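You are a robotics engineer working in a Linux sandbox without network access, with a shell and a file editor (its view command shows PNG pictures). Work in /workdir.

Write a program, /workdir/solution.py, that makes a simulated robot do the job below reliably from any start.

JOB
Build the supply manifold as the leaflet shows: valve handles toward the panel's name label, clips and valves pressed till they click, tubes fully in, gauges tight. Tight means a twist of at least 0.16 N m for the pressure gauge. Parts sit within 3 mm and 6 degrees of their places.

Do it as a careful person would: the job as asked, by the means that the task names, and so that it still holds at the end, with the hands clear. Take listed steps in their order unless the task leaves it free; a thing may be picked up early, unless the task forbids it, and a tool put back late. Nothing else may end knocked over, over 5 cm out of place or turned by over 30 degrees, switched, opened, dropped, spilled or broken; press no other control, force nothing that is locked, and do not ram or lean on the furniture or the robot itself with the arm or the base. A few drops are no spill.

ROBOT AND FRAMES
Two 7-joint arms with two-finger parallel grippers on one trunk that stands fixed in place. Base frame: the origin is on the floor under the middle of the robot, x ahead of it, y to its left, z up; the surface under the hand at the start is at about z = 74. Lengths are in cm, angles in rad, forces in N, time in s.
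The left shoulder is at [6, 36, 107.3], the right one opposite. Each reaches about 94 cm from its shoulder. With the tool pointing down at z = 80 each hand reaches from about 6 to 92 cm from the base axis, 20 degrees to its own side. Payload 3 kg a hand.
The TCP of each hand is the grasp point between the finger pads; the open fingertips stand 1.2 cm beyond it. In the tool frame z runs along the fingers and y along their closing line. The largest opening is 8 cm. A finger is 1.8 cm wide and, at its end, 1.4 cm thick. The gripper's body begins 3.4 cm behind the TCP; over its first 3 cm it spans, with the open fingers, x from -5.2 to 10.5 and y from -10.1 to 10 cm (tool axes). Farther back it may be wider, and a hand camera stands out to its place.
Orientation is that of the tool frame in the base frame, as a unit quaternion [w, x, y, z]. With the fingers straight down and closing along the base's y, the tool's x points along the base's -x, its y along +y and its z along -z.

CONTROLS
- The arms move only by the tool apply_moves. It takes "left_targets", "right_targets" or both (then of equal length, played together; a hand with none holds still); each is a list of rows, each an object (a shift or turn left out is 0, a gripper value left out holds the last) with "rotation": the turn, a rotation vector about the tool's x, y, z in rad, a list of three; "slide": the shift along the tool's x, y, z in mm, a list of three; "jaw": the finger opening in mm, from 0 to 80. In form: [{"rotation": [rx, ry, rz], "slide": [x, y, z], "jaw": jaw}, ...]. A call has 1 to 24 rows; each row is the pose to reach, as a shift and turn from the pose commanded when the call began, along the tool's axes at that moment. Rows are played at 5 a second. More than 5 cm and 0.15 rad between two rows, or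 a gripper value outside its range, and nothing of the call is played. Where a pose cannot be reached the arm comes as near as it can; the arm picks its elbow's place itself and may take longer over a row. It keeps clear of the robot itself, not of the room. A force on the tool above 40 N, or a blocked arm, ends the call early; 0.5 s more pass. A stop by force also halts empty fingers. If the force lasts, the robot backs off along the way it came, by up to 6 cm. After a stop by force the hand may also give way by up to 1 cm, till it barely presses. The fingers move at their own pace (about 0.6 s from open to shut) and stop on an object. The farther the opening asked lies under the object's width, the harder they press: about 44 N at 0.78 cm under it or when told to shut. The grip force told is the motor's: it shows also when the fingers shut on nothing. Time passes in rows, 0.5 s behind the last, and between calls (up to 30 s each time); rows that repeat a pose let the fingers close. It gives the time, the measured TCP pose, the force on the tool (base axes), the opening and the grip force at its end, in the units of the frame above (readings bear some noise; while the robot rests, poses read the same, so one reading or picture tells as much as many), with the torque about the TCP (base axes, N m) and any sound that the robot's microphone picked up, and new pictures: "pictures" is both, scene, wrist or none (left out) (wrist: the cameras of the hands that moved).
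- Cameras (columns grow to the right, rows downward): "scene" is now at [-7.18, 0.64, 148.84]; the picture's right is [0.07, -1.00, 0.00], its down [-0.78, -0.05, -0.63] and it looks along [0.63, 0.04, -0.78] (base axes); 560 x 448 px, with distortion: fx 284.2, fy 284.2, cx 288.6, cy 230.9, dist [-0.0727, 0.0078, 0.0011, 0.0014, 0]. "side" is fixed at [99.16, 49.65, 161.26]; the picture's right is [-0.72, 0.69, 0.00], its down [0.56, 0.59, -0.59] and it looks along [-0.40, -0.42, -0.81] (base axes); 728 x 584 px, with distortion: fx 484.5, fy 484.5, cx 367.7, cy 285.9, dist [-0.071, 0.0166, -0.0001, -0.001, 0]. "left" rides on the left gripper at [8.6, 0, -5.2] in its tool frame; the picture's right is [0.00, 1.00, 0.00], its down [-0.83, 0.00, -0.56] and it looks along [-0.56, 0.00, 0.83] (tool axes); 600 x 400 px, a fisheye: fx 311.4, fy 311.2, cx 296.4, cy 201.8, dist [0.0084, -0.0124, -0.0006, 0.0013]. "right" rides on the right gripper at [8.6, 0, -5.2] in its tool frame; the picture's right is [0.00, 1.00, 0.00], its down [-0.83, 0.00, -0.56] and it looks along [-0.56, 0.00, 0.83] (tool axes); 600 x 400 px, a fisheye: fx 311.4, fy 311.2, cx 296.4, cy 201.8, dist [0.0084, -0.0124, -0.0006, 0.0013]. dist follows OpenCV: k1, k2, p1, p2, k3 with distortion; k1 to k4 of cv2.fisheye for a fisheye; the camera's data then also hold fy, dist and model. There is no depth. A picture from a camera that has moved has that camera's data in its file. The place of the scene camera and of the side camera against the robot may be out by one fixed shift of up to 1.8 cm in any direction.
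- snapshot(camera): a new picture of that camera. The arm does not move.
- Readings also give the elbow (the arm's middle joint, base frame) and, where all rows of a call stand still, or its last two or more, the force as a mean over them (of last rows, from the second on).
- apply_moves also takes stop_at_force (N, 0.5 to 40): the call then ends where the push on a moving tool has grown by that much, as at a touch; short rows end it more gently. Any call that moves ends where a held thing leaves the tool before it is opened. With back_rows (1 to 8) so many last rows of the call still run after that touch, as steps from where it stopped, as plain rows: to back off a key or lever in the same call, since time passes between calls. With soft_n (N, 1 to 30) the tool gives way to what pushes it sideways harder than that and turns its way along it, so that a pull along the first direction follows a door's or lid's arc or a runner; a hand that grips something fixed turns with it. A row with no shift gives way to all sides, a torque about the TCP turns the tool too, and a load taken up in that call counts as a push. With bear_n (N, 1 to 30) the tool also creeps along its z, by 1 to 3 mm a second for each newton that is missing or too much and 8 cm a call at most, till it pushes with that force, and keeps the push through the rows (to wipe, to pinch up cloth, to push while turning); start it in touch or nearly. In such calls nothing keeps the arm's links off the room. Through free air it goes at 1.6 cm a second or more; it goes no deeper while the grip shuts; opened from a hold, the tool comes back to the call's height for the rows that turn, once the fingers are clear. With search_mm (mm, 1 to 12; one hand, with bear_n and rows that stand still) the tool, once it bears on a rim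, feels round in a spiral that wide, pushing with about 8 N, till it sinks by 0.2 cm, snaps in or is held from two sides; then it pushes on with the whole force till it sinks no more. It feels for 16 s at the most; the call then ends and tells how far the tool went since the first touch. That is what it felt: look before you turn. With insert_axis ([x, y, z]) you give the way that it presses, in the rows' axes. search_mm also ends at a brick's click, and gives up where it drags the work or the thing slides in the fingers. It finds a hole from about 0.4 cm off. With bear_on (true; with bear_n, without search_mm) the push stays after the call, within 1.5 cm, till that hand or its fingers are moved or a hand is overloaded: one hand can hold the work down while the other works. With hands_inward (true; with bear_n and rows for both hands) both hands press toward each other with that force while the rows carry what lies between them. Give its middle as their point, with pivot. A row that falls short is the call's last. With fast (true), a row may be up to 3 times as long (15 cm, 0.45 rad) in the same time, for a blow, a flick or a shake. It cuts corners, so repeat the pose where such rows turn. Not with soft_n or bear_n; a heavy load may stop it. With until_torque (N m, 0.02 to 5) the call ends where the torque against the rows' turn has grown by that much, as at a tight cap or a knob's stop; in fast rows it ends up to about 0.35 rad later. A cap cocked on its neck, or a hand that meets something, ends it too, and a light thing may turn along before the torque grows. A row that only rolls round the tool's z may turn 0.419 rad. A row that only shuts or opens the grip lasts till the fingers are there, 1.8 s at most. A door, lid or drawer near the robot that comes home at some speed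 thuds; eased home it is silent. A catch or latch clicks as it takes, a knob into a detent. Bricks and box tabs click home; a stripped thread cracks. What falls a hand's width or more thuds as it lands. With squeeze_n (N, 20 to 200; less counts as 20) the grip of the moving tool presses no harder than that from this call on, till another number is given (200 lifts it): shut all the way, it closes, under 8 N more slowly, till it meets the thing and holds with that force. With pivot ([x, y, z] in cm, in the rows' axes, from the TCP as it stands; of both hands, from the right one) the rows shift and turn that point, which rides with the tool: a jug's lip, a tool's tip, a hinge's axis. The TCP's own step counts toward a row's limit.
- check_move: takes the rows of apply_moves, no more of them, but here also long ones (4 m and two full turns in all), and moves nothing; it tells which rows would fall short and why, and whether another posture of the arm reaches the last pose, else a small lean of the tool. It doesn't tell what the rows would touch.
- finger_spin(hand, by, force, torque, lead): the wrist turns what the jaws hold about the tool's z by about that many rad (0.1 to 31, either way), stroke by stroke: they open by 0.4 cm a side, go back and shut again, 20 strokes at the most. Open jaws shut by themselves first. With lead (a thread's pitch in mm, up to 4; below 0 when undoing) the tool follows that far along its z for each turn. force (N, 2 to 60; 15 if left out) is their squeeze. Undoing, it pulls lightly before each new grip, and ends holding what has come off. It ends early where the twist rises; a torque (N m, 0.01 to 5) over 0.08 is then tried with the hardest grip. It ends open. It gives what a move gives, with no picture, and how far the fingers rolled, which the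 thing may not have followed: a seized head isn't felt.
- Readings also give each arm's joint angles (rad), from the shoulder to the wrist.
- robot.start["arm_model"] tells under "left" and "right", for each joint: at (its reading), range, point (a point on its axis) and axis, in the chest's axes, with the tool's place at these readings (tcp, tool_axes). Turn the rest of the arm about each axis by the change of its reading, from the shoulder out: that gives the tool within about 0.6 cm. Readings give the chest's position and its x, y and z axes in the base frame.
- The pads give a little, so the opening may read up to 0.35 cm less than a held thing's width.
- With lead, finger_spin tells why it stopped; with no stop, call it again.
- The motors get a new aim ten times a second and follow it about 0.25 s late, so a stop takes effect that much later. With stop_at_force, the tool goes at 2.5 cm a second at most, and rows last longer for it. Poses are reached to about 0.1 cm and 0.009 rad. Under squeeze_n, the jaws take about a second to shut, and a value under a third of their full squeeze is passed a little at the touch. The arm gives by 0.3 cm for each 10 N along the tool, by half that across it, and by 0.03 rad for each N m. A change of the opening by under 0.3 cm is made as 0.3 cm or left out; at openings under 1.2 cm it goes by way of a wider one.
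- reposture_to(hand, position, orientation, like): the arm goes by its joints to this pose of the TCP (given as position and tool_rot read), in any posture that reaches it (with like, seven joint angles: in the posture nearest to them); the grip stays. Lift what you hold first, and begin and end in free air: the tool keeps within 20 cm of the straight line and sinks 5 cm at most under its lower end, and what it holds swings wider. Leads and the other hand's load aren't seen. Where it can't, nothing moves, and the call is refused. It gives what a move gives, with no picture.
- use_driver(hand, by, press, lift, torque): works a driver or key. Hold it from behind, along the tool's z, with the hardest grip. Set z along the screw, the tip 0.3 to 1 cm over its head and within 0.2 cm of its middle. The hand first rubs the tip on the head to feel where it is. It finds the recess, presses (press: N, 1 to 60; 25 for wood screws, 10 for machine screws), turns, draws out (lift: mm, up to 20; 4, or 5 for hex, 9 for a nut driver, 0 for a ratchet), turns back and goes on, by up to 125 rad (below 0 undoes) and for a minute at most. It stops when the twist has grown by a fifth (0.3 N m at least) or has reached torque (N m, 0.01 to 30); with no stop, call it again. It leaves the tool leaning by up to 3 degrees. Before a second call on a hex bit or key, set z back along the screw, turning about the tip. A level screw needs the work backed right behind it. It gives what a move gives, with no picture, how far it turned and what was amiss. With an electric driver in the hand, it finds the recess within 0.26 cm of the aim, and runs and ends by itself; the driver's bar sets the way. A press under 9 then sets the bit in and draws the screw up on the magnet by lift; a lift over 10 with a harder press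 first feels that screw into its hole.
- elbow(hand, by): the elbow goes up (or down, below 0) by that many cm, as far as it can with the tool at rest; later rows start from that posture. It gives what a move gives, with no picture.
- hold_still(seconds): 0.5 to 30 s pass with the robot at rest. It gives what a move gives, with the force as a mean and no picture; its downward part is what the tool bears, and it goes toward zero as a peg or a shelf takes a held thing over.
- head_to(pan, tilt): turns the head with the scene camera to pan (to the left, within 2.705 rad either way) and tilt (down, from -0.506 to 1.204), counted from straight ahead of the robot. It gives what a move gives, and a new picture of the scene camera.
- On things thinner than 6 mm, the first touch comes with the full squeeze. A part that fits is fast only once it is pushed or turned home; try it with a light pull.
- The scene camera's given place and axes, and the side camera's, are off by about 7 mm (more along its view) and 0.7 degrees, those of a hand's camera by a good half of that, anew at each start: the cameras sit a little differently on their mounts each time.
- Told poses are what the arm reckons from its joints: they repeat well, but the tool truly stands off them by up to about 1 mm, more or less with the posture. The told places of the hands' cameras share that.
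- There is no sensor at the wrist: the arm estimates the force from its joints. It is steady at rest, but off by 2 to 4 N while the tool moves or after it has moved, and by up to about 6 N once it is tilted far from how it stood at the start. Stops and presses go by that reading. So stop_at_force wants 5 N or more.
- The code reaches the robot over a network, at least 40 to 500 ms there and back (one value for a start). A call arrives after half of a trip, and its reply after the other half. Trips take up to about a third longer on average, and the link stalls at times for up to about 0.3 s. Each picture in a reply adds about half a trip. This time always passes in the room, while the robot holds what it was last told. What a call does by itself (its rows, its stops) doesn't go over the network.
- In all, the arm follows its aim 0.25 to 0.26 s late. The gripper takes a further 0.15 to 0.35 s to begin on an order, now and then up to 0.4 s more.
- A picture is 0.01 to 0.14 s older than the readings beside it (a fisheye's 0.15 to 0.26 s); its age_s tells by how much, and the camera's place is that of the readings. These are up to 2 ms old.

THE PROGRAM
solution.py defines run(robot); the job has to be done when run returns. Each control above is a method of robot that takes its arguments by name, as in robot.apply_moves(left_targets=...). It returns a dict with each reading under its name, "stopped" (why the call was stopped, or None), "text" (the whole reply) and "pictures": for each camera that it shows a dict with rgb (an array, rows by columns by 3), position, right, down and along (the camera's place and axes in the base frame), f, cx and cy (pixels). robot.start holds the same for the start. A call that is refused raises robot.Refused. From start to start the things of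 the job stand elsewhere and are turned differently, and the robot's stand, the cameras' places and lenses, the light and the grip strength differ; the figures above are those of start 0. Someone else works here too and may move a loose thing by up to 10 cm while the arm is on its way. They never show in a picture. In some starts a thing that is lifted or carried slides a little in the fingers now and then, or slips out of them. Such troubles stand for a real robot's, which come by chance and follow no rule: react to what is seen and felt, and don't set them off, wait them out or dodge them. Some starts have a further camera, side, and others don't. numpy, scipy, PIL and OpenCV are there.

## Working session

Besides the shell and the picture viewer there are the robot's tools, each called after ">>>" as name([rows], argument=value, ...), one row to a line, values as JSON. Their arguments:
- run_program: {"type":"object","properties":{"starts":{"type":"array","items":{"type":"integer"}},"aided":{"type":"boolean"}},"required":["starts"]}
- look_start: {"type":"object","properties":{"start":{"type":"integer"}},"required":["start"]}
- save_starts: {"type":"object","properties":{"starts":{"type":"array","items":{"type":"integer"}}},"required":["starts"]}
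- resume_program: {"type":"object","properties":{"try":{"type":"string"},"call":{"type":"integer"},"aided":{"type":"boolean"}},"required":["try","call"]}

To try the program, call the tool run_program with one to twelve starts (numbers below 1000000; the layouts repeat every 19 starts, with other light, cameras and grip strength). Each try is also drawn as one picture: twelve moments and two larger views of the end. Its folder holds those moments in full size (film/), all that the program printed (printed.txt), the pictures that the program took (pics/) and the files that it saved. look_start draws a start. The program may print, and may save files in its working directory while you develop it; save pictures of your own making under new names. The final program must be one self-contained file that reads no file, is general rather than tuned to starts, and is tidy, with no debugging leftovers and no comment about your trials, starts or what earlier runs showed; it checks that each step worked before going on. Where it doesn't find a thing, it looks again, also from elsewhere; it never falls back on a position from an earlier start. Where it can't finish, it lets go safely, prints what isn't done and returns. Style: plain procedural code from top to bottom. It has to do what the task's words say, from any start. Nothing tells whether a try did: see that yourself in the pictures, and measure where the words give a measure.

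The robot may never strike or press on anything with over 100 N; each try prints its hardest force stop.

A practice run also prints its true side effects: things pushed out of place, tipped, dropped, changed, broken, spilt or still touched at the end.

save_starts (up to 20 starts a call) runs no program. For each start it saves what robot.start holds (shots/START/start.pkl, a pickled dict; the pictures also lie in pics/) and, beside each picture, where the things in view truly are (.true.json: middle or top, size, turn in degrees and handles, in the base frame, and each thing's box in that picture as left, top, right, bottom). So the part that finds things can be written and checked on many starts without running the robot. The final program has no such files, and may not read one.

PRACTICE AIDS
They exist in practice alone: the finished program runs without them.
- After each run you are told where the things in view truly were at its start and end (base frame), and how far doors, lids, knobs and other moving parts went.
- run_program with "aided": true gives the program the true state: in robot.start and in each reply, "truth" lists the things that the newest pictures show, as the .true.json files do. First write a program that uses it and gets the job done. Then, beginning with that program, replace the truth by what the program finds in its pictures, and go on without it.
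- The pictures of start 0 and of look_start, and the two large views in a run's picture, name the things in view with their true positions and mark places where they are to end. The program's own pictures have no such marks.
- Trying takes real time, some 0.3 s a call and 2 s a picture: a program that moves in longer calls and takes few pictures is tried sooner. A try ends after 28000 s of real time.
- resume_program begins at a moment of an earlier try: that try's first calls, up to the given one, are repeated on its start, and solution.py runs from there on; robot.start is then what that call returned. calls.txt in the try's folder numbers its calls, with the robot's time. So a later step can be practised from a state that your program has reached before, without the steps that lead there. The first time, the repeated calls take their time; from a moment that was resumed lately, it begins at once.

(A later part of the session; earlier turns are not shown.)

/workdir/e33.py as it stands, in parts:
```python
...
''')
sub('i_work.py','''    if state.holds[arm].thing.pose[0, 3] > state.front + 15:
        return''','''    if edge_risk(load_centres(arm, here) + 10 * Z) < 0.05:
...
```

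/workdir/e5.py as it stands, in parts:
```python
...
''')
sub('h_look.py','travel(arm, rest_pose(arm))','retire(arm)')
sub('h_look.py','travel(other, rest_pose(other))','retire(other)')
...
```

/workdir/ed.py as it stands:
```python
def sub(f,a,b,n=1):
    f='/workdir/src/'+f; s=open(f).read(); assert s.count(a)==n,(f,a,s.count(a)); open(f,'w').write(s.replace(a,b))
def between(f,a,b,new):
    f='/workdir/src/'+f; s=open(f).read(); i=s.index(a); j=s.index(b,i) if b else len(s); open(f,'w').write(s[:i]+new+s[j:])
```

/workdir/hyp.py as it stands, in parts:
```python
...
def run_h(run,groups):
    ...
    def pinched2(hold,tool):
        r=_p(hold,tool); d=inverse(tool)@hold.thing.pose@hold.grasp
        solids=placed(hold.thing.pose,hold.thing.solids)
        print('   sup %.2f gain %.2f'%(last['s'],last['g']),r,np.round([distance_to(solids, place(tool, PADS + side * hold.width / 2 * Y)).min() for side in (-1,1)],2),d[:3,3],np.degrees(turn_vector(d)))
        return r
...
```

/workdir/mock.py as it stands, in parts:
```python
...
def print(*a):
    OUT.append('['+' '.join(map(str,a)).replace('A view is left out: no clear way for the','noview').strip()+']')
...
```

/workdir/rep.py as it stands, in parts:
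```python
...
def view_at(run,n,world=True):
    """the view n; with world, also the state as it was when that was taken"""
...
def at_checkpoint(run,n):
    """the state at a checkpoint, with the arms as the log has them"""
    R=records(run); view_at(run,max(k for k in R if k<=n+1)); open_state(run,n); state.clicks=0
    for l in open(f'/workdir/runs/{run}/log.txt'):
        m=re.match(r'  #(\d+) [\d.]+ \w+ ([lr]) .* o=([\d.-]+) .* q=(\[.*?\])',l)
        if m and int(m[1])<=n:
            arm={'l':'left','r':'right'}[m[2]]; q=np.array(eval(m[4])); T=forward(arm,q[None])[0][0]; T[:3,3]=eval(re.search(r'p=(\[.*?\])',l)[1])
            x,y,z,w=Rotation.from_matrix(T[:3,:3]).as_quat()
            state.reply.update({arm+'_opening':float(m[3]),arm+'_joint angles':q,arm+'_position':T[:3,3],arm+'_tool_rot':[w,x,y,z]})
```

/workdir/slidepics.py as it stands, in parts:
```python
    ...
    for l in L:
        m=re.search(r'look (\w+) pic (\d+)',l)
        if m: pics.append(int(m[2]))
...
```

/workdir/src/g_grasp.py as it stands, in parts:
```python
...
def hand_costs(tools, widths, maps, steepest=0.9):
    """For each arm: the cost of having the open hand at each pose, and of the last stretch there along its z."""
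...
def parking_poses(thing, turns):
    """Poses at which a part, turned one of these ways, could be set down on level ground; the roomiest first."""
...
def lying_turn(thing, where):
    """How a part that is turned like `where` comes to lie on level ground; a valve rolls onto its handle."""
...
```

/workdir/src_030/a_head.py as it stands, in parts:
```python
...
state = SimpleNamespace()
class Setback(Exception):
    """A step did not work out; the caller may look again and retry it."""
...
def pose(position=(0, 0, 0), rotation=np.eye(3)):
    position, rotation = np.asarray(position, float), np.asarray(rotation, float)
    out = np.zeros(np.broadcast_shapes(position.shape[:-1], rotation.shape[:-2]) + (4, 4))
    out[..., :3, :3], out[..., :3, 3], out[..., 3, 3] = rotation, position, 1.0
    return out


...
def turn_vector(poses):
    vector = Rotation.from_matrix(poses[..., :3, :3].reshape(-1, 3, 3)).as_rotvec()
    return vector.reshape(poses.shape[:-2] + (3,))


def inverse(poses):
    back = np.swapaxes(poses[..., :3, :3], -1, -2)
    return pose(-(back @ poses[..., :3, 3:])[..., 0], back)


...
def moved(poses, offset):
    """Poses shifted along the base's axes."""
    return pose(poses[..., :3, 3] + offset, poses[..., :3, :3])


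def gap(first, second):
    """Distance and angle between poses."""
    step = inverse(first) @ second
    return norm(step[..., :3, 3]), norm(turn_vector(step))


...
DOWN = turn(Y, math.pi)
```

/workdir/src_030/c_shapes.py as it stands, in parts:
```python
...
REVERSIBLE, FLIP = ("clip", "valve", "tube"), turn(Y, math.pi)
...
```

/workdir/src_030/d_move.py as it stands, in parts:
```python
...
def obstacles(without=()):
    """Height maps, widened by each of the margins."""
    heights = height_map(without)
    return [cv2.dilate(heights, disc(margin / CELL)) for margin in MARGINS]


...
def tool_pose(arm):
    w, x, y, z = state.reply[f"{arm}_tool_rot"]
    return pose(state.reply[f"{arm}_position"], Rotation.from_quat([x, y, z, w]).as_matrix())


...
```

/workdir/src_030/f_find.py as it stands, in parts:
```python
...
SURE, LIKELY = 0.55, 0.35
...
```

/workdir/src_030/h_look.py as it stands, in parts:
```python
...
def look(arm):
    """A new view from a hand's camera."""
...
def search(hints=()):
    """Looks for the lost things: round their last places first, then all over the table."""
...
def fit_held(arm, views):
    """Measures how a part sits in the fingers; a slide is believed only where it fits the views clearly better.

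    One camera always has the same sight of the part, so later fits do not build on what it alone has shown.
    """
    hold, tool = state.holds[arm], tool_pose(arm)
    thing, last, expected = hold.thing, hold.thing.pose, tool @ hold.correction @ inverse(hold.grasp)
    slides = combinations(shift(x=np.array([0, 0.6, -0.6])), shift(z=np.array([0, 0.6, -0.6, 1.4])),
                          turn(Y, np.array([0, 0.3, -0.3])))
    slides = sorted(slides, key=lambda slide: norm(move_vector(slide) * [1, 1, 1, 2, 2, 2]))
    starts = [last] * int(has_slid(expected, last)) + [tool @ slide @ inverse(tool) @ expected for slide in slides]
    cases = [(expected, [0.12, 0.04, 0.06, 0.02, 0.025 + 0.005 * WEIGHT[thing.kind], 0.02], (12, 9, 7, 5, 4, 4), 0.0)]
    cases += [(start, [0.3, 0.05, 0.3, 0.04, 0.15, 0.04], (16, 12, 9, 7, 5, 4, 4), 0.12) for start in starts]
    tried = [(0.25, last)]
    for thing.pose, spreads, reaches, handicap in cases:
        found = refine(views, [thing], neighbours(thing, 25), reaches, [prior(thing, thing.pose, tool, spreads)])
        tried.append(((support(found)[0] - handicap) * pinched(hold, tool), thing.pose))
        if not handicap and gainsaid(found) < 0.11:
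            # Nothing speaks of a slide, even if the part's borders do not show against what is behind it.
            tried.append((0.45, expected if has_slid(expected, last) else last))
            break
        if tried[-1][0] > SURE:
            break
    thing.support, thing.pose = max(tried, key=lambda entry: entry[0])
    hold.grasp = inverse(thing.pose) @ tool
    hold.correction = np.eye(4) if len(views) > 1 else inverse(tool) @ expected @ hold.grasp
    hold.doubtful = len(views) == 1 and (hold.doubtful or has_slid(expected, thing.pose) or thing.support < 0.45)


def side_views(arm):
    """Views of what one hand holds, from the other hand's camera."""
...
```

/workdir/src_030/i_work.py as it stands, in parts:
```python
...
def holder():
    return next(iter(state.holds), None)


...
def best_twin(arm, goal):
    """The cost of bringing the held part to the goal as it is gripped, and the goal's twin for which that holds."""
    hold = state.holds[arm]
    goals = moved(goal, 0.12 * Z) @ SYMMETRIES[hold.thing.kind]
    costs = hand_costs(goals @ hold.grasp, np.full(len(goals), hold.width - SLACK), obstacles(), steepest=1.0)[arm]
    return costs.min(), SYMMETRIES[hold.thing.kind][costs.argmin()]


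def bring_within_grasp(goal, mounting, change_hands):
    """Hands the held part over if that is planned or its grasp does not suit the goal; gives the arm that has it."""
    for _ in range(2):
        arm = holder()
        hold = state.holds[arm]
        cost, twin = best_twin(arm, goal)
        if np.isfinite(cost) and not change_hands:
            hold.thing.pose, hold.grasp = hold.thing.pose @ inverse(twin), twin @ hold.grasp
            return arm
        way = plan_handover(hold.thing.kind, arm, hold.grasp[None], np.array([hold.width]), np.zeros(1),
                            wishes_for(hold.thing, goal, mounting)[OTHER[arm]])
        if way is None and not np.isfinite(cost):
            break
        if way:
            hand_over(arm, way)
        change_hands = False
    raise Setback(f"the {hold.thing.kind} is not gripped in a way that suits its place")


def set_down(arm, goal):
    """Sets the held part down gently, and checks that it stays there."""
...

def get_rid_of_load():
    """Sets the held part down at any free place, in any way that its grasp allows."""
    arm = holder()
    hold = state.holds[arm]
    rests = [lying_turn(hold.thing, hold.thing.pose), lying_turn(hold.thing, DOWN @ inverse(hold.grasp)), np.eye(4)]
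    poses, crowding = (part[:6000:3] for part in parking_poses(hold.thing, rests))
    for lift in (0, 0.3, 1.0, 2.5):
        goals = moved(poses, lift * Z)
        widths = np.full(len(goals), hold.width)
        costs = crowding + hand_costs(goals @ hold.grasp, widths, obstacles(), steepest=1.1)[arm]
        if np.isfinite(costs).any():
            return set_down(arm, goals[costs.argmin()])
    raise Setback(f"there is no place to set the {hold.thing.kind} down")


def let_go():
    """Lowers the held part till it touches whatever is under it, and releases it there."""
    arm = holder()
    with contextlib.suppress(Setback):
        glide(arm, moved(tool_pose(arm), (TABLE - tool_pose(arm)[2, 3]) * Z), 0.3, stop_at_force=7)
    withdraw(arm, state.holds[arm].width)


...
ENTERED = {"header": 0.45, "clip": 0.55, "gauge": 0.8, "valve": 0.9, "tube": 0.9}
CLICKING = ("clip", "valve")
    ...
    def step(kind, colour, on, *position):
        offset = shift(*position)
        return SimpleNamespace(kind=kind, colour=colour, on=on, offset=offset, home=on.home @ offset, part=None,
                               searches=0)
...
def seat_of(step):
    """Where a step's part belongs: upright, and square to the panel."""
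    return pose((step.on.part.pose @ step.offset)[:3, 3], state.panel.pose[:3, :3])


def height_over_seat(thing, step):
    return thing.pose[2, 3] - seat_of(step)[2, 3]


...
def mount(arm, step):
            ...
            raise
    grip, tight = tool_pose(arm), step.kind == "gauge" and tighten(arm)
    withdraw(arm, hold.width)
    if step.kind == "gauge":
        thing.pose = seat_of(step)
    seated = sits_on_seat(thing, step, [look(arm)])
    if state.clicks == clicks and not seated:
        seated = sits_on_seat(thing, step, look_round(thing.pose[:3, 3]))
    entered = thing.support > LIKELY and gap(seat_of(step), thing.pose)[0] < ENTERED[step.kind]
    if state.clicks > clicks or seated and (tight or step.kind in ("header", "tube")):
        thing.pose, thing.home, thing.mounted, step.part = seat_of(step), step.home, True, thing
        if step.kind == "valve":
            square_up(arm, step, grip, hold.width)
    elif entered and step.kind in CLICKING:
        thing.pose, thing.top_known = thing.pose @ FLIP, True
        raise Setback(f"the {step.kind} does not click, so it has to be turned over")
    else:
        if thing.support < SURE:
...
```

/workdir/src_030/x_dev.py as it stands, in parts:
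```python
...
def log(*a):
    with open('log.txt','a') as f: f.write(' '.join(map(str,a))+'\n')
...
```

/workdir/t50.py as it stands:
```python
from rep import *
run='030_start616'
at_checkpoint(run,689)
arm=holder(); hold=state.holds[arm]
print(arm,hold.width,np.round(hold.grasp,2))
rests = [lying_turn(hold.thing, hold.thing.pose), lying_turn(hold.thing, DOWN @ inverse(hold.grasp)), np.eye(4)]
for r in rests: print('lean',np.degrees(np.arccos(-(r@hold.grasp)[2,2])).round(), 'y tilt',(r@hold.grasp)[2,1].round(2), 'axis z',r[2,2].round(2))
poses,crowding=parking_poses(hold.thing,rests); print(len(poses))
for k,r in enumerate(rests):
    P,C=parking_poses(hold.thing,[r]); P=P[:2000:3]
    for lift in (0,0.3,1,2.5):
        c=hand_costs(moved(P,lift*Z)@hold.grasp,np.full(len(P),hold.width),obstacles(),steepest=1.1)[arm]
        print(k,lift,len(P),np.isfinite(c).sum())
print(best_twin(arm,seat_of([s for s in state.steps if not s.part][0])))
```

```bash
cd /workdir && export OMP_NUM_THREADS=1 OPENBLAS_NUM_THREADS=1 && diff -rq src src_030; cat lib.py | head -30; grep -n "SURE\|LIKELY" src/a_head.py src/e_see.py src/f_find.py | head; grep -n "def gainsaid" -A14 src/e_see.py; grep -n "def support" -A14 src/e_see.py; time python3 hyp.py 030_608 812 814 816
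```

```text
"""dev: loads the solution's parts into this module"""
import glob as _g, os as _o
for _f in sorted(_g.glob('/workdir/src/[a-w]_*.py')):
    exec(compile(open(_f).read(),_f,'exec'))
import json,pickle,glob,time,sys
from PIL import Image
from montage import montage
def load_pic(path):
    d=json.load(open(path[:-4]+'.json')); d['rgb']=np.array(Image.open(path).convert('RGB')); d['path']=path
    return d
def truth_of(n):
    for cam in ('scene','side','left','right'):
        p=f'/workdir/shots/{n%19}/pics/000_{cam}.true.json'
        if _o.path.exists(p):
            t=json.load(open(p))['things']
            if len(t)>=16: return t
    return json.load(open(f'/workdir/shots/{n%19}/pics/000_scene.true.json'))['things']
PAL=np.array([(40,140,60),(235,205,160),(255,170,0),(255,0,255),(255,0,0),(0,60,255),(0,0,0),(255,255,255),(128,128,128)],float)
def reset():
    state.mount={k:np.eye(4) for k in ('left','right','scene')}; state.gain={}
    state.table=np.array([box((80,0,73),(90,150,2),'green')],SOLID)
TOLD=frame((8.68,0,-5.11),(-0.563,0,0.8265),Y)
def run_views(run):
    """views of a run that saved shots.pkl"""
    d=f'/workdir/runs/{run}'
    S=pickle.load(open(d+'/shots.pkl','rb'))
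    fs=[f for f in sorted(glob.glob(d+'/pics/*.png')) if ('left' in f or 'right' in f) and '/000_' not in f]
    pics=[load_pic(f) for f in fs]; views=[]
    for s in S:
        p=min(pics,key=lambda p:norm(np.subtract(p['position'],s['position']))+norm(np.subtract(p['along'],s['along']))) if 'rgb' not in s else s
src/f_find.py:4:SURE, LIKELY = 0.55, 0.35
src/f_find.py:285:            sure = pick_apart([thing for thing in tried if thing.support > SURE and thing.colour == colour], wanted)
src/f_find.py:295:            if thing.support > (SURE if at_edge else LIKELY) and all(overlap(thing, other) < 0.5 for other in solid):
288:def gainsaid(found):
289-    """The share of the expected borders that lack their own material on the inner side."""
290-    wrong = sum(edges.worth[edges.filled < 0.4].sum() for edges in found)
291-    return (wrong + 1) / (sum(edges.worth.sum() for edges in found) + 1)
292-
293-
294-def bareness(views, thing):
295-    """The share of a thing's place in the views that shows bare table or wood instead."""
296-    solids, firsts = scenery([thing, *neighbours(thing)])
297-    points, bare = place(thing.pose, thing.points), []
298-    for view in views:
299-        eye = camera_pose(view)[:3, 3]
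300-        first = cast(solids, eye, unit(points - eye))[1]
301-        shown = in_sight(view, points, [thing]) & (first >= 0) & (first < firsts[1])
302-        bare += list(sample(view.shares, *project(view, points[None]))[0, shown, :2].sum(1) / 255)
278:def support(found, index=0):
279-    """The share of a thing's expected borders that the pictures show, and how much border was expected."""
280-    seen = expected = 0.0
281-    for edges in found:
282-        own, astray = edges.which == index, edges.offsets / np.maximum(1.3, 0.07 / edges.pixel)
283-        seen += (edges.worth * np.minimum(edges.clear / 0.4, 1) / (1 + astray ** 4))[own].sum()
284-        expected += edges.worth[own].sum()
285-    return seen / (expected + 1), expected
286-
287-
288-def gainsaid(found):
289-    """The share of the expected borders that lack their own material on the inner side."""
290-    wrong = sum(edges.worth[edges.filled < 0.4].sum() for edges in found)
291-    return (wrong + 1) / (sum(edges.worth.sum() for edges in found) + 1)
292-
   sup 0.61 gain 0.21 True [-0.01  0.  ] [ 0.04 -0.    0.06] [ 0.16  1.1  -0.  ]
030_start608 812 tube sup 0.61 from first [ 0.04 -0.    0.06] [ 0.16  1.1  -0.  ] 
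   sup 0.66 gain 0.17 True [-0.03  0.02] [ 0.   -0.02 -0.  ] [-0.04 -0.27  0.  ]
030_start608 814 tube sup 0.66 from first [ 0.04 -0.02  0.06] [0.11 0.83 0.  ] 
   sup 0.74 gain 0.18 True [-0.02  0.02] [0.07 0.   0.13] [-0.13  2.27  0.  ]
030_start608 816 tube sup 0.74 from first [ 0.11 -0.02  0.19] [-0.02  3.11 -0.  ] 
real	0m1.811s
user	0m1.504s
sys	0m0.164s
```

```bash
cd /workdir && export OMP_NUM_THREADS=1 OPENBLAS_NUM_THREADS=1 && time python3 t50.py; grep -v '^  #' runs/030_start616/log.txt | tail -60 | cut -c1-200
```

```text
left 2.598755026585673 [[ 0.23  0.87  0.44 -0.09]
 [ 0.34 -0.5   0.8  -0.26]
 [ 0.91 -0.03 -0.41  2.41]
 [ 0.    0.    0.    1.  ]]
lean 66.0 y tilt -0.03 axis z 1.0
lean 81.0 y tilt -0.98 axis z -0.0
lean 66.0 y tilt -0.03 axis z 1.0
22479
0 0 667 0
0 0.3 667 0
0 1 667 0
0 2.5 667 0
1 0 667 0
1 0.3 667 0
1 1 667 0
1 2.5 667 0
2 0 667 0
2 0.3 667 0
2 1 667 0
2 2.5 667 0
(inf, array([[1., 0., 0., 0.],
       [0., 1., 0., 0.],
       [0., 0., 1., 0.],
       [0., 0., 0., 1.]]))
plan_step: 4.3s cost 12.1 valve at [ 65.4  -29.7   75.69] r[ 97.7  -1.9 110.4] right w5.92 grasp [ 0.61  0.35 -0.  ] r[-52.4 -90.7  90.7] lean 15 way ('[-0.11 -0.11  3.06] r[-151.2  -62.6  -40.5]', 1.
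astray: v0.80/83 | [0.01 0.06 0.04] r[-2.2  1.3 -1.3]
astray: v0.85/111 | [-0.04  0.02 -0.04] r[0.3 1.2 0.9]
fit_held: valve sup 0.85 moved in tool [-0.14  0.06  0.03] r[-0.3 -0.4  0.7] now [ 65.42 -29.46  79.7 ] r[ 98.9  -0.5 106.9] T?
leave_edge: 27 from edge, went [0. 0. 0.]
pick: DONE
handover right [67.67  9.75 96.12] r[ -33.1  -53.6 -103.1] take [-0.25 -0.43  2.39] r[-128.7  -74.3  -53.3] 2.598755026585673 1.4262308
fit_held: valve sup 0.83 moved in tool [ 0.05 -0.02  0.03] r[ 0.6 -0.3  0.4] now [67.75  9.7  96.01] r[ -33.7  -52.7 -103.3] T?
fit_held: valve sup 0.42 moved in tool [-0.11 -0.05 -0.19] r[ -1.1 -20.9  -1.4] now [67.06 10.26 95.33] r[ -36.6  -29.4 -113.7] DOUBT T?
hand_over: DONE
!! bring_within_grasp: the valve is not gripped in a way that suits its place
!! advance: the valve is not gripped in a way that suits its place
== checkpoint 687
!! bring_within_grasp: the valve is not gripped in a way that suits its place
!! advance: the valve is not gripped in a way that suits its place
== checkpoint 688
!! bring_within_grasp: the valve is not gripped in a way that suits its place
!! advance: the valve is not gripped in a way that suits its place
== checkpoint 689
!! get_rid_of_load: there is no place to set the valve down
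!! advance: there is no place to set the valve down
== checkpoint 690
!! get_rid_of_load: there is no place to set the valve down
!! advance: there is no place to set the valve down
== checkpoint 691
!! get_rid_of_load: there is no place to set the valve down
!! advance: there is no place to set the valve down
== checkpoint 692
!! get_rid_of_load: there is no place to set the valve down
!! advance: there is no place to set the valve down
== checkpoint 693
!! get_rid_of_load: there is no place to set the valve down
!! advance: there is no place to set the valve down
== checkpoint 694
!! get_rid_of_load: there is no place to set the valve down
!! advance: there is no place to set the valve down
== checkpoint 695
!! get_rid_of_load: there is no place to set the valve down
!! advance: there is no place to set the valve down
== checkpoint 696
!! get_rid_of_load: there is no place to set the valve down
!! advance: there is no place to set the valve down
== checkpoint 697
!! get_rid_of_load: there is no place to set the valve down
!! advance: there is no place to set the valve down
== checkpoint 698
!! get_rid_of_load: there is no place to set the valve down
!! advance: there is no place to set the valve down
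== checkpoint 699
!! get_rid_of_load: there is no place to set the valve down
!! advance: there is no place to set the valve down
== checkpoint 700
!! get_rid_of_load: there is no place to set the valve down
!! advance: there is no place to set the valve down
== checkpoint 701
!! get_rid_of_load: there is no place to set the valve down
!! advance: there is no place to set the valve down
!! get_rid_of_load: there is no place to set the valve down
!! get_rid_of_load: there is no place to set the valve down
!! get_rid_of_load: there is no place to set the valve down
real	0m2.013s
user	0m1.950s
sys	0m0.059s
```

```bash
cd /workdir && export OMP_NUM_THREADS=1 OPENBLAS_NUM_THREADS=1 && grep -n "^def pose" -A8 src/a_head.py; cat > e35.py <<'EOF'
from ed import *
sub('i_work.py','''        cost, twin = best_twin(arm, goal)
        if np.isfinite(cost) and not change_hands:''','''        if hold.doubtful and not change_hands and not np.isfinite(best_twin(arm, goal)[0]):
            fit_held(arm, [look(arm)] + side_views(arm))
        cost, twin = best_twin(arm, goal)
        if np.isfinite(cost) and not change_hands:''')
between('i_work.py','def get_rid_of_load():','def let_go():','''def get_rid_of_load():
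    """Sets the held part down at any free place: steadily if its grasp allows that, else as it hangs in the fingers."""
    arm = holder()
    hold = state.holds[arm]
    hanging = pose((0, 0, 0), (DOWN @ inverse(hold.grasp))[:3, :3])
    steady = [lying_turn(hold.thing, hold.thing.pose), lying_turn(hold.thing, hanging), np.eye(4)]
    for rests, lifts in ((steady, (0, 0.3, 1.0)), ([hanging], (0, 1.0, 2.5))):
        poses, crowding = (part[:6000:3] for part in parking_poses(hold.thing, rests))
        for goals in (moved(poses, lift * Z) for lift in lifts):
            widths = np.full(len(goals), hold.width)
            costs = crowding + hand_costs(goals @ hold.grasp, widths, obstacles(), steepest=1.1)[arm]
            if np.isfinite(costs).any():
                return set_down(arm, goals[costs.argmin()])
    raise Setback(f"there is no place to set the {hold.thing.kind} down")


''')
sub('h_look.py','''        if tried[-1][0] > SURE:
            break
''','''        if tried[-1][0] > min(max(SURE, tried[1][0]), 0.72):
            break
''')
sub('i_work.py','''    entered = thing.support > LIKELY and gap(seat_of(step), thing.pose)[0] < ENTERED[step.kind]
''','''    home = thing.support > LIKELY and gap(seat_of(step), thing.pose)[0] < ENTERED[step.kind]
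''')
EOF
grep -n "fit_held" -B3 runs/030_start608/log.txt | sed -n 1,24p | cut -c1-170; cat st.py; cat src/x_dev.py
```

```text
50:def pose(position=(0, 0, 0), rotation=np.eye(3)):
51-    position, rotation = np.asarray(position, float), np.asarray(rotation, float)
52-    out = np.zeros(np.broadcast_shapes(position.shape[:-1], rotation.shape[:-2]) + (4, 4))
53-    out[..., :3, :3], out[..., :3, 3], out[..., 3, 3] = rotation, position, 1.0
54-    return out
55-
56-
57-def shift(x=0.0, y=0.0, z=0.0):
58-    return pose(np.stack(np.broadcast_arrays(x, y, z), -1))
106-  #76 149.6 apply l 5r [0. 0. 0.] 0.0 j0.0  -> p=[66.61, 46.57, 76.69] F=[0.6, -0.22, 1.85] M=[0.08, -0.15, -0.01] o=3.0 g=34.9 q=[-0.06, 0.67, -0.06, 2.07, 0.5, 0.17
107-  #77 152.1 apply l 8r [-10.2  -0.1 -38.7] 0.0 j-1 {'stop_at_force': 26.0} -> p=[66.61, 46.53, 80.64] F=[1.4, 0.0, -5.9] M=[-0.08, 0.33, 0.01] o=3.0 g=35.1 q=[-0.02, 
108-  #78 look left pic 79
109:fit_held: header sup 0.68 moved in tool [-0.01 -0.01 -0.01] r[-0.8 -0.3  0.2] now [67.25 46.51 79.39] r[-89.5   1.8  -1.8] T[err [ 0.1   0.05 -0.03] dyaw -0 tilt 89/9
--
117-  #83 169.2 apply r 7r [-0.  -1.4 50.1] 0.01 j-1  -> p=[59.25, 1.58, 100.09] F=[0.9, 0.4, 0.3] M=[-0.3, 0.01, 0.01] o=3.83 g=0.1 q=[0.42, 0.6, -0.08, 1.53, 0.96, 1.56
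118-  #84 look left pic 85
119-  #85 look right pic 86
120:fit_held: header sup 0.54 moved in tool [-0.04  0.01 -0.02] r[ 0.2  0.2 -0.1] now [58.38  5.72 94.07] r[ 81.8 -57.9 138.1] T[err [-0.03  0.01 -0.01] dyaw -0 tilt 72/7
--
124-  #89 181.9 apply l 5r [0. 0. 0.] 0.0 j38.0  -> p=[59.29, 6.75, 94.04] F=[2.75, -3.24, -2.56] M=[-0.12, 0.13, -0.68] o=3.8 g=0.0 q=[-0.21, 0.78, 0.5, 1.63, 0.82, 1.53
125-  #90 185.0 apply l 12r [   0.    0. -100.] 0.0 j-1  -> p=[65.13, 14.57, 96.51] F=[2.9, -4.3, -2.3] M=[-0.08, 0.21, -0.68] o=3.8 g=0.0 q=[-0.26, 0.88, 0.44, 1.36, 0.7
126-  #91 look right pic 92
127:fit_held: header sup 0.82 moved in tool [-0.04  0.   -0.03] r[ 0.   0.1 -0. ] now [58.33  5.68 93.96] r[ 81.9 -57.8 137.8] T[err [ 0.02 -0.   -0.07] dyaw -0 tilt 72/7
--
133-  #96 200.8 apply r 13r [ 15.1 -28.2  33.1] 1.48 j-1  -> p=[57.84, 4.94, 91.97] F=[1.2, 0.6, -3.4] M=[-0.02, -0.23, 0.06] o=3.0 g=35.2 q=[1.1, 0.74, -0.6, 1.46, 0.46,
134-  #97 look right pic 98
135-fit_panel: sup 0.86/177 moved [ 0.1   0.02 -0.13] r[ 0.  -0.1  0. ]
136:fit_held: header sup 0.77 moved in tool [-0.05  0.01  0.03] r[ 0.2 -0.   0. ] now [54.09  3.58 91.67] r[-0.3  0.2 20. ] T[err [-0.02  0.09 -0.03] dyaw 0 tilt 0/0 z 92
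137-  #98 205.8 apply r 19r [-23.8   0.1  86.1] 0.01 j-1 {'stop_at_force': 9} -> p=[57.9, 4.97, 83.05] F=[2.4, -1.9, -7.1] M=[0.22, 0.18, -0.1] o=3.0 g=34.8 q=[1.05, 0.87
138-  #99 look right pic 100
139-fit_panel: sup 0.84/190 moved [-0.02  0.01  0.05] r[0.1 0.  0. ]
140:fit_held: header sup 0.74 moved in tool [ 0.   -0.02  0.01] r[-0.1  0.2  0.1] now [54.14  3.63 82.73] r[-0.   0.1 19.5] T[err [-0.02  0.02 -0.09] dyaw 0 tilt 0/0 z 83
141-  #100 207.3 apply r 2r [ 0.4  0.3 -0.4] 0.01 j-1 {'stop_at_force': 9} -> p=[57.83, 4.95, 83.07] F=[2.4, -1.7, -7.2] M=[0.19, 0.12, 0.03] o=3.0 g=34.9 q=[1.05, 0.86, 
"""python3 st.py RUNGLOB kind: one line per insertion"""
import sys,re,glob,numpy as np
np.set_printoptions(suppress=True,legacy='1.25')
for f in sorted(glob.glob(f'/workdir/runs/{sys.argv[1]}/log.txt')):
    L=open(f).read().split('\n')
    for i,l in enumerate(L):
        if l.startswith('line_up: DONE'):
            fh=[x for x in L[:i] if x.startswith('fit_held')][-1]; kind=fh.split()[1]
            if kind not in sys.argv[2:]: continue
            arm=[x for x in L[:i] if ' apply ' in x][-1]; z0=float(re.search(r'p=\[.*?, .*?, (.*?)\]',arm)[1]); zt=float(re.search(r' z ([\d.]+)\]',fh)[1]) if ' z ' in fh else np.nan
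            ze=float(re.search(r'now \[\s*\S+\s+\S+\s+([\d.]+)',fh)[1])
            out=[]; 
            for x in L[i+1:i+40]:
                if x.startswith('fit_held'): out.append('| '+re.sub(r'moved in tool|now.*?r\[.*?\]|fit_held: \w+|dyaw \S+','',x)); break
                m=re.search(r'p=\[.*?, .*?, (.*?)\] F=\[(.*?), (.*?), (.*?)\]',x)
                if m: out.append(('S' if 'search_mm' in x else '')+f"{float(m[1])-z0+ze:.2f}/{float(m[4]):.0f}"+('*' if 'snap' in x else '')+('!' if 'changed by' in x else ''))
            print(f.split('start')[1][:3],arm.split()[0],kind,arm.split()[3],(re.search(r'err \[.*?\]',fh) or [''])[0],' '.join(out))


# ---- dev helpers
import pickle, time, traceback, os, resource
DEV = SimpleNamespace(calls=0, views=[], truth=None)
def true_error(t,axes=np.eye(3)):
    if not DEV.truth: return ''
    c=place(t.pose,[{'panel':(0,0,3.35),'header':(0,0,1.15),'valve':(0,-0.65,0)}.get(t.kind,(0,0,0))])[0]
    L=[x for x in DEV.truth if t.kind in x['name'] and norm(c-x['centre'])<5]
    if not L: return ' T?'
    x=min(L,key=lambda x:norm(c-x['centre'])); yaw=math.degrees(math.atan2(t.pose[1,0],t.pose[0,0])); tilt=math.degrees(math.acos(np.clip(t.pose[2,2],-1,1)))
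    return f" T[err {np.round((c-x['centre'])@axes,2)} dyaw {(yaw-x['yaw']+180)%360-180:.0f} tilt {tilt:.0f}/{x['tilt']} z {x['centre'][2]}]"
def log(*a):
    with open('log.txt','a') as f: f.write(' '.join(map(str,a))+'\n')
def sp(T):
    return f"{np.round(T[:3,3],2)} r{np.round(np.degrees(turn_vector(T)),1)}"
class Counted:
    def __init__(s,r): s.r=r
    def __getattr__(s,k):
        v=getattr(s.r,k)
        if k in ('start','Refused'): return v
        def f(**a):
            DEV.calls+=1
            r=v(**a)
            if k=='snapshot': DEV.truth=r.get('truth')
            return r
        return f
_command=command
def command(control,**a):
    r=_command(control,**a)
    arms=[k for k in ARMS if k+'_targets' in a or a.get('hand')==k]
    extra=[l for l in r['text'].split('\n') if not any(l.startswith(k) for k in ('left_','right_','clock','chest','head','left joints allow','right joints allow','stops so far','hardest press'))]
    opts={k:(np.round(v,2).tolist() if isinstance(v,list) else v) for k,v in a.items() if 'targets' not in k and k!='hand'}
    for arm in arms or ['left']:
        rows=a.get(arm+'_targets')
        last='' if not rows else f"{len(rows)}r {np.round(rows[-1]['slide'],1)} {np.round(norm(np.array(rows[-1]['rotation'])),2)} j{np.round(rows[-1].get('jaw',-1))}"
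        log(f"  #{DEV.calls} {r['clock']:.1f} {control[:5]} {arm[0]} {last} {opts or ''} -> p={r[arm+'_position']} F={r.get(arm+'_mean force',r[arm+'_wrist_force'])} M={r[arm+'_wrist_torque']} o={opening(arm)} g={r[arm+'_gripper_force']} q={np.round(joints(arm),2).tolist()} ap={arms_apart(arm,joints(arm)[None],joints(OTHER[arm])[None])[0]:.0f} | {' / '.join(extra)}")
    return r
def light(things): return [{k:v for k,v in vars(t).items() if k not in ('solids','size','spacing','rims','dense','points')} for t in things]
_look=look
def look(arm):
    v=_look(arm); v.n=DEV.calls+1
    log(f"  #{DEV.calls} look {arm} pic {v.n}")
    with open('views.pkl','ab') as f:
        pickle.dump(dict(n=v.n,arm=arm,hands=v.hands,loads=[([t is l for t in state.things].index(True),s) for l,s in v.loads],things=light(state.things),mount=dict(state.mount),
          truth=DEV.truth,tool={a:tool_pose(a) for a in ARMS},holds={a:([t is h.thing for t in state.things].index(True),h.grasp,h.width) for a,h in state.holds.items()}),f)
    return v
_refine=refine
def refine(views,things,*a,**k):
    found=_refine(views,things,*a,**k)
    if len(views)<=2 and OVERLAYS:
        for e in found:
            im=np.sqrt(2.0*e.view.light).clip(0,255).astype(np.uint8); im=cv2.resize(im,None,fx=2,fy=2,interpolation=cv2.INTER_CUBIC)
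            c,r=project(e.view,e.points)
            for x,y,o,q in zip(c,r,e.offsets,e.clear):
                col=(255,0,255) if q<0.15 else (0,255,0) if abs(o)<0.8 else (255,255,0) if o>0 else (0,255,255)
                cv2.circle(im,(int(((x+0.5)*2-0.5)*16),int(((y+0.5)*2-0.5)*16)),20,col,-1,cv2.LINE_AA,4)
            cv2.imwrite(f"o{e.view.n:04d}_{things[0].kind if len(things)==1 else 'all'}.jpg",im[...,::-1])
    return found
def traced(name,after=None,before=None):
    inner=globals()[name]
    def outer(*a,**k):
        b=before(*a,**k) if before else None
        try: r=inner(*a,**k)
        except Setback as e:
            log(f'!! {name}: {e}'); raise
        if after: log(f'{name}:',after(b,r,*a,**k))
        return r
    globals()[name]=outer
traced('fit_held',lambda b,r,arm,views:f"{state.holds[arm].thing.kind} sup {state.holds[arm].thing.support:.2f} moved in tool {sp(inverse(state.holds[arm].grasp)@b)} now {sp(state.holds[arm].thing.pose)}{' DOUBT'*bool(state.holds[arm].doubtful)}{true_error(state.holds[arm].thing,tool_pose(arm)[:3,:3])}",lambda arm,views:state.holds[arm].grasp)
traced('fit_panel',lambda b,r,*a:f"sup {state.panel.support:.2f}/{state.panel.border:.0f} moved {sp(inverse(b)@state.panel.pose)}",lambda *a:state.panel.pose)
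traced('astray',lambda b,r,views,things,upd=():' '.join(f"{t.kind[0]}{getattr(t,'support',-1):.2f}/{getattr(t,'border',0):.0f}" for t in things if best_views(views,t,1))+' | '+' '.join(sp(moved(t.pose@inverse(pose(rotation=p[:3,:3])),-p[:3,3])) for t,p in zip(upd,b) if t)+f' GONE {[(t.kind,np.round(t.pose[:3,3],1)) for t in r]}'*bool(r),lambda views,things,upd=():[t.pose if t else None for t in upd])
traced('plan_step',lambda b,p,c,seat:f"{time.process_time()-b:.1f}s cost {p.cost:.1f}"+(f" {p.thing.kind} at {sp(p.thing.pose)} {p.arm} w{p.width:.2f} grasp {sp(p.grasp)} lean {np.degrees(np.arccos(np.clip(-(p.thing.pose@p.grasp)[2,2],-1,1))):.0f} way {p.way and (sp(p.way.grasp),round(float(p.way.room),1))} mounting {p.mounting} goal {sp(p.goal)}" if np.isfinite(p.cost) else ''),lambda *a:time.process_time())
traced('mount',lambda b,r,arm,step:f"DONE {step.kind} off seat {sp(inverse(seat_of(step))@step.part.pose)} in panel {sp(inverse(state.panel.pose)@step.part.pose)} t={state.reply['clock']}")
traced('sits_on_seat',lambda b,r,t,step,views:f"{r} sup {t.support:.2f}/{t.border:.0f} off {sp(inverse(seat_of(step))@t.pose)}{true_error(t)} panel{true_error(state.panel)}")
traced('handle_angle',lambda b,r,arm,step:f'{np.degrees(r):.1f} {true_error(step.part)}'); traced('square_up'); traced('leave_edge',lambda b,r,arm:f'{state.holds[arm].thing.pose[0,3]-state.front:.0f} from edge, went {np.round(tool_pose(arm)[:3,3]-b,1)}',lambda arm:tool_pose(arm)[:3,3])
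traced('handle_offset',lambda b,r,views,t:f"{r:.3f} views {[v.n for v in views]} {true_error(t)}")
traced('tighten',lambda b,r,*a:(r,state.reply['stopped'])); traced('push_in'); traced('side_views',lambda b,r,*a:len(r)); traced('tell_ends'); traced('next_pick'); traced('bring_within_grasp'); traced('get_rid_of_load',lambda *a:'DONE')
traced('hand_over',lambda *a:'DONE',lambda giver,way:log('handover',giver,sp(way.meeting),'take',sp(way.grasp),way.width,way.room))
traced('inspect',lambda *a:[i for i,s in enumerate(state.steps) if not s.part],lambda:checkpoint())
traced('plan_push',lambda b,p,t:f'{t.kind} at {sp(t.pose)} '+str(p and (round(float(p.cost),1),p.arm,np.round(p.start,1),np.round(p.end,1),np.round(p.hand[:3,2],2),sp(p.outcome)))); traced('push_clear',lambda b,r,t:r)
traced('search',lambda *a:f'lacking {lacking()}')
traced('set_down',lambda *a:'DONE'); traced('pick',lambda *a:'DONE'); traced('line_up',lambda *a:'DONE'); traced('travel')
traced('survey',lambda *a:f'cpu {time.process_time():.0f} lacking {lacking()}\n'+'\n'.join(f"   {t.kind} {t.colour} {sp(t.pose)} {getattr(t,'support',0):.2f}" for t in state.things)+f"\n mounts {[sp(m) for m in state.mount.values()]}")
def checkpoint():
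    d={k:v for k,v in vars(state).items() if k not in ('robot','reply','things','panel','leaflet','steps','holds','lost','model','ground')}
    idx=lambda t:None if t is None else [t is o for o in state.things].index(True)
    d.update(things=light(state.things),panel=idx(state.panel),parts=[idx(s.part) for s in state.steps],ground=cv2.imencode('.png',np.round((state.ground-70)*100).astype(np.uint16))[1],
             holds={a:dict(vars(h),thing=idx(h.thing)) for a,h in state.holds.items()},model=state.model)
    pickle.dump(d,open(f'state{DEV.calls:04d}.pkl','wb')); log(f'== checkpoint {DEV.calls}')
def restore(d):
    vars(state).update(d); state.lost=[]; state.things=[]
    for t in d['things']:
        n=new_thing(t['kind'],t['colour'],t['pose']); vars(n).update(t); state.things.append(n)
    state.panel=state.things[d['panel']]; state.leaflet=state.things[0]; state.steps=leaflet_steps()
    for s,i in zip(state.steps,d['parts']): s.part=None if i is None else state.things[i]
    state.holds={a:SimpleNamespace(**dict(h,thing=state.things[h['thing']])) for a,h in d['holds'].items()}
    state.ground=(cv2.imdecode(d['ground'],-1)/100+70).astype(np.float32)
traced('advance',None,lambda step:checkpoint())
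def run(robot):
    np.set_printoptions(linewidth=250,suppress=True,legacy='1.25')
    robot=Counted(robot)
    try:
        if RESUME:
            import base64
            restore(pickle.loads(base64.b64decode(RESUME))); state.robot,state.reply=robot,robot.start; DEV.calls=RESUME_CALL
        else:
            begin(robot); prepare()
        dev_job()
        finish()
    except Exception: print(traceback.format_exc()); log(traceback.format_exc())
    print('clock',state.reply['clock'],'cpu',round(time.process_time()),'MB',resource.getrusage(0).ru_maxrss//1000)
def dev_job():
    if not ORDER: return work()
    for i in ORDER:
        if not state.steps[i].part and not accomplish(state.steps[i]): break
```

```bash
cd /workdir && export OMP_NUM_THREADS=1 OPENBLAS_NUM_THREADS=1 && python3 - <<'EOF'
s=open('e35.py').read()
s=s[:s.index("sub('i_work.py','''    entered = thing.support")]
s=s.replace("hanging = pose((0, 0, 0), (DOWN","hanging = pose(rotation=(DOWN")
s+='''sub('i_work.py',"""    elif entered and step.kind in CLICKING:
        thing.pose, thing.top_known = thing.pose @ FLIP, True
        raise Setback(f"the {step.kind} does not click, so it has to be turned over")
    else:
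""","""    elif entered and step.kind in CLICKING and (step.jammed or height_over_seat(thing, step) < 0.25):
        thing.pose, thing.top_known, step.jammed = thing.pose @ FLIP, True, False
        raise Setback(f"the {step.kind} does not click, so it has to be turned over")
    else:
        step.jammed = entered
""")
sub('i_work.py',"searches=0)","searches=0, jammed=False)")
'''
open('e35.py','w').write(s)
EOF
python3 e35.py && awk 'length>120' src/[a-w]_*.py; python3 hyp.py 030_608 812 814 816
cat > t51.py <<'EOF'
from rep import *
import lib
at_checkpoint('030_start616',689)
def sd(arm,goal): print('set_down',arm,np.round(goal,2),np.round(goal@state.holds[arm].grasp,2))
lib.set_down=sd
t=time.time(); get_rid_of_load(); print(time.time()-t)
EOF
python3 t51.py
cat > t52.py <<'EOF'
"""single-view fits of a run, replayed from the logged grasp: new result against the logged one"""
from rep import *
import lib,re
np.set_printoptions(suppress=True,precision=2)
for run in sys.argv[1:]:
    L=open(f'runs/{run}/log.txt').read().split('\n'); cnt=slow=0
    for i,l in enumerate(L):
        if not l.startswith('fit_held'): continue
        prev=[x for x in L[max(0,i-5):i] if not x.startswith(('fit_panel','astray'))]
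        m=re.search(r'look (\w+) pic (\d+)',prev[-1])
        if not m or ' look ' in prev[-2]: continue
        n=int(m[2]); v=view_at(run,n)
        if m[1] not in state.holds: continue
        arm=m[1]; hold=state.holds[arm]; hold.correction=np.eye(4); hold.doubtful=False; first=hold.grasp
        hold.thing.pose=tool_pose(arm)@inverse(hold.grasp)
        t=time.time(); fit_held(arm,[v]); t=time.time()-t; cnt+=1; slow+=t>1.5
        d=inverse(hold.grasp)@first
        if hold.doubtful or 'DOUBT' in l: print(run,n,hold.thing.kind,'sup %.2f'%hold.thing.support,d[:3,3],np.degrees(turn_vector(d)),'DOUBT'*bool(hold.doubtful),'| was',re.sub(r'now.*?r\[.*?\]','',l[10:]),flush=True)
    print(run,'fits',cnt,'slow',slow,flush=True)
EOF
(python3 t52.py 030_start608 030_start609 030_start610 030_start611 030_start612 030_start613 > t52a.txt 2>&1 &
python3 t52.py 030_start614 030_start615 030_start616 030_start617 030_start618 030_start619 > t52b.txt 2>&1; wait); cat t52a.txt t52b.txt | cut -c1-230
```

```text
   sup 0.61 gain 0.21 True [-0.01  0.  ] [ 0.04 -0.    0.06] [ 0.16  1.1  -0.  ]
   sup 0.67 gain 0.20 True [-0.01  0.01] [-0.05 -0.01  1.15] [ 0.03  2.11 -0.  ]
   sup 0.92 gain 0.03 True [-0. -0.] [ 0.02 -0.01  1.85] [ 0.27  0.13 -0.04]
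030_start608 812 tube sup 0.80 from first [ 0.02 -0.01  1.85] [ 0.27  0.13 -0.04] DOUBT
   sup 0.66 gain 0.17 True [-0.03  0.02] [-0.01 -0.02 -1.79] [-0.16  0.71  0.04]
   sup 0.88 gain 0.02 True [-0.03  0.02] [-0.01 -0.03  0.01] [-0.18  0.06 -0.02]
030_start608 814 tube sup 0.76 from first [ 0.01 -0.03  1.86] [ 0.09  0.19 -0.06] DOUBT
   sup 0.74 gain 0.18 True [-0.02  0.02] [ 0.01  0.01 -1.66] [-0.11  2.92  0.06]
030_start608 816 tube sup 0.74 from first [ 0.11 -0.02  0.19] [-0.02  3.11 -0.  ] DOUBT
set_down left [[-0.23 -0.34 -0.91 69.5 ]
 [ 0.87 -0.5  -0.03 34.  ]
 [-0.44 -0.8   0.41 76.35]
 [ 0.    0.    0.    1.  ]] [[-1.   -0.    0.   67.41]
 [ 0.    1.    0.   33.98]
 [-0.   -0.   -1.   77.59]
 [ 0.    0.    0.    1.  ]]
0.9593832492828369
030_start608 812 tube sup 0.80 [ 0.02 -0.01  1.85] [ 0.27  0.12 -0.04] DOUBT | was tube sup 0.61 moved in tool [ 0.04 -0.    0.06] r[ 0.2  1.1 -0. ]  T[err [-0.02  0.06 -1.82] dyaw 171 tilt 1/0 z 80.8]
030_start608 814 tube sup 0.75 [ 0.04 -0.03  1.74] [-0.04 -1.46 -0.03] DOUBT | was tube sup 0.63 moved in tool [ 0.01 -0.02  0.01] r[-0.1 -0.   0. ]  T[err [-0.02 -0.06 -1.76] dyaw 21 tilt 0/1 z 91.2]
030_start608 818 tube sup 0.84 [-0.05  0.01  1.65] [ 0.15 -4.68  0.16] DOUBT | was tube sup 0.74 moved in tool [-0.02  0.02 -0.02] r[ 0.  -0.2 -0. ]  T[err [ 0.05 -0.01 -1.74] dyaw 21 tilt 0/3 z 88.6]
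030_start608 820 tube sup 0.83 [-0.09 -0.01  1.73] [-0.   -2.61 -0.  ] DOUBT | was tube sup 0.72 moved in tool [ 0.04 -0.01 -0.01] r[-0.1 -0.2  0. ]  T[err [ 0.05 -0.04 -1.69] dyaw 21 tilt 0/3 z 88.7]
030_start608 856 tube sup 0.71 [ 0.11 -0.01  1.79] [-0.12  2.89 -0.04] DOUBT | was tube sup 0.59 moved in tool [ 0.04 -0.01  0.03] r[ 0. -0.  0.]  T[err [-0.14 -0.05 -1.75] dyaw -54 tilt 0/3 z 91.1]
030_start608 867 tube sup 0.61 [ 0.13 -0.02  1.68] [-0.15  2.42 -0.09] DOUBT | was tube sup 0.57 moved in tool [ 0.03 -0.02  0.04] r[-0.1  1.6 -0. ]  T[err [-0.01 -0.06 -1.68] dyaw -54 tilt 2/3 z 81.0]
030_start608 873 tube sup 0.64 [-0.04  0.02  1.65] [-0.18 -0.48  0.16] DOUBT | was tube sup 0.63 moved in tool [-0.06  0.02  0.02] r[-0.2 -0.9  0.1]  T[err [-0.06 -0.08 -1.62] dyaw -54 tilt 1/1 z 81.0]
030_start608 927 tube sup 0.71 [0.28 0.04 0.7 ] [ 0.23 -3.1   0.75] DOUBT | was tube sup 0.72 moved in tool [ 0.02  0.03 -0.02] r[-0.1 -0.1 -0. ]  T[err [ 0.01 -0.06  0.02] dyaw -128 tilt 0/1 z 90.4]
030_start608 935 tube sup 0.69 [0.3  0.02 0.62] [ 0.2  -3.59  0.37] DOUBT | was tube sup 0.67 moved in tool [-0.02  0.    0.01] r[-0.2  1.2  0. ]  T[err [ 0.11 -0.02  0.02] dyaw -128 tilt 1/1 z 88.0]
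030_start608 fits 111 slow 0
030_start609 fits 107 slow 0
030_start610 113 header sup 0.71 [-0.06  0.03  0.15] [-0.02  0.15 -0.02]  | was header sup 0.69 moved in tool [-0.04  0.01 -0.  ] r[ 0.1 -0.5  0.1]  DOUBT T[err [-0.01  0.   -0.14] dyaw -0 tilt 1/0 z 79.5]
030_start610 423 valve sup 0.75 [0.2  0.02 0.24] [ -0.34 -27.81  -0.17] DOUBT | was valve sup 0.64 moved in tool [0.22 0.01 0.04] r[ 0.4 -2.4  0.3]  T[err [ 0.16  0.02 -0.05] dyaw 5 tilt 59/60 z 94.5]
030_start610 659 valve sup 0.65 [-0.06  0.01  0.1 ] [ 1.46 -4.25  3.08] DOUBT | was valve sup 0.69 moved in tool [ 0.03 -0.01  0.03] r[-1.1  0.6  1.9]  T[err [-0.01  0.04 -0.02] dyaw 3 tilt 0/1 z 85.7]
030_start610 fits 103 slow 2
030_start611 fits 106 slow 4
030_start612 fits 111 slow 0
030_start613 87 header sup 0.57 [0.1  0.03 0.13] [ 0.38  1.36 -0.38]  | was header sup 0.47 moved in tool [-0.72  0.03  0.15] r[ 4.1 12.1 -3.2]  DOUBT T[err [-0.62  0.08  0.17] dyaw 3 tilt 13/0 z 83.9]
030_start613 94 header sup 0.52 [0.03 0.03 0.1 ] [-0.11  0.54 -0.26]  | was header sup 0.52 moved in tool [-0.59  0.02  0.  ] r[-0.6 16.2 -3.5]  DOUBT T[err [-0.43  0.07  0.03] dyaw 4 tilt 16/1 z 83.9]
030_start613 615 valve sup 0.53 [0.01 0.05 0.01] [-0.28 -0.07  0.64]  | was valve sup 0.53 moved in tool [-0.28  0.07  0.3 ] r[-0.1 -2.9  0.4]  DOUBT T[err [-0.2   0.06  0.13] dyaw 3 tilt 77/78 z 79.6]
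030_start613 fits 101 slow 2
030_start614 784 tube sup 0.68 [ 0.06 -0.02  0.6 ] [ 1.2   0.71 -0.01] DOUBT | was tube sup 0.66 moved in tool [ 0.02 -0.02 -0.02] r[ 1.1  0.1 -0. ]  T[err [0.08 0.1  0.03] dyaw -174 tilt 1/0 z 88.0]
030_start614 fits 104 slow 1
030_start615 fits 114 slow 0
030_start616 685 valve sup 0.39 [-0.17 -0.04 -0.15] [ -0.47 -19.02  -0.38] DOUBT | was valve sup 0.42 moved in tool [-0.11 -0.05 -0.19] r[ -1.1 -20.9  -1.4]  DOUBT T?
030_start616 fits 86 slow 1
030_start617 fits 112 slow 0
030_start618 858 tube sup 0.70 [0.31 0.02 0.44] [-0.69 -5.61  0.02] DOUBT | was tube sup 0.72 moved in tool [ 0.11  0.02 -0.03] r[-0.2 -0.6 -0. ]  T[err [ 0.11  0.01 -0.06] dyaw 175 tilt 1/1 z 92.8]
030_start618 fits 108 slow 1
030_start619 418 valve sup 0.63 [-0.02  0.08  0.19] [ -1.29 -16.52  -0.44] DOUBT | was valve sup 0.58 moved in tool [ 0.08  0.08 -0.01] r[-1.  -0.1 -0.4]  T[err [ 0.1   0.14 -0.05] dyaw 4 tilt 50/51 z 93.4]
030_start619 422 valve sup 0.65 [ 0.11  0.05 -0.16] [2.94 5.77 1.44] DOUBT | was valve sup 0.62 moved in tool [-0.04 -0.03 -0.01] r[0.2 0.8 0. ]  T[err [-0.01  0.06 -0.17] dyaw 3 tilt 1/1 z 87.9]
030_start619 fits 99 slow 1
```

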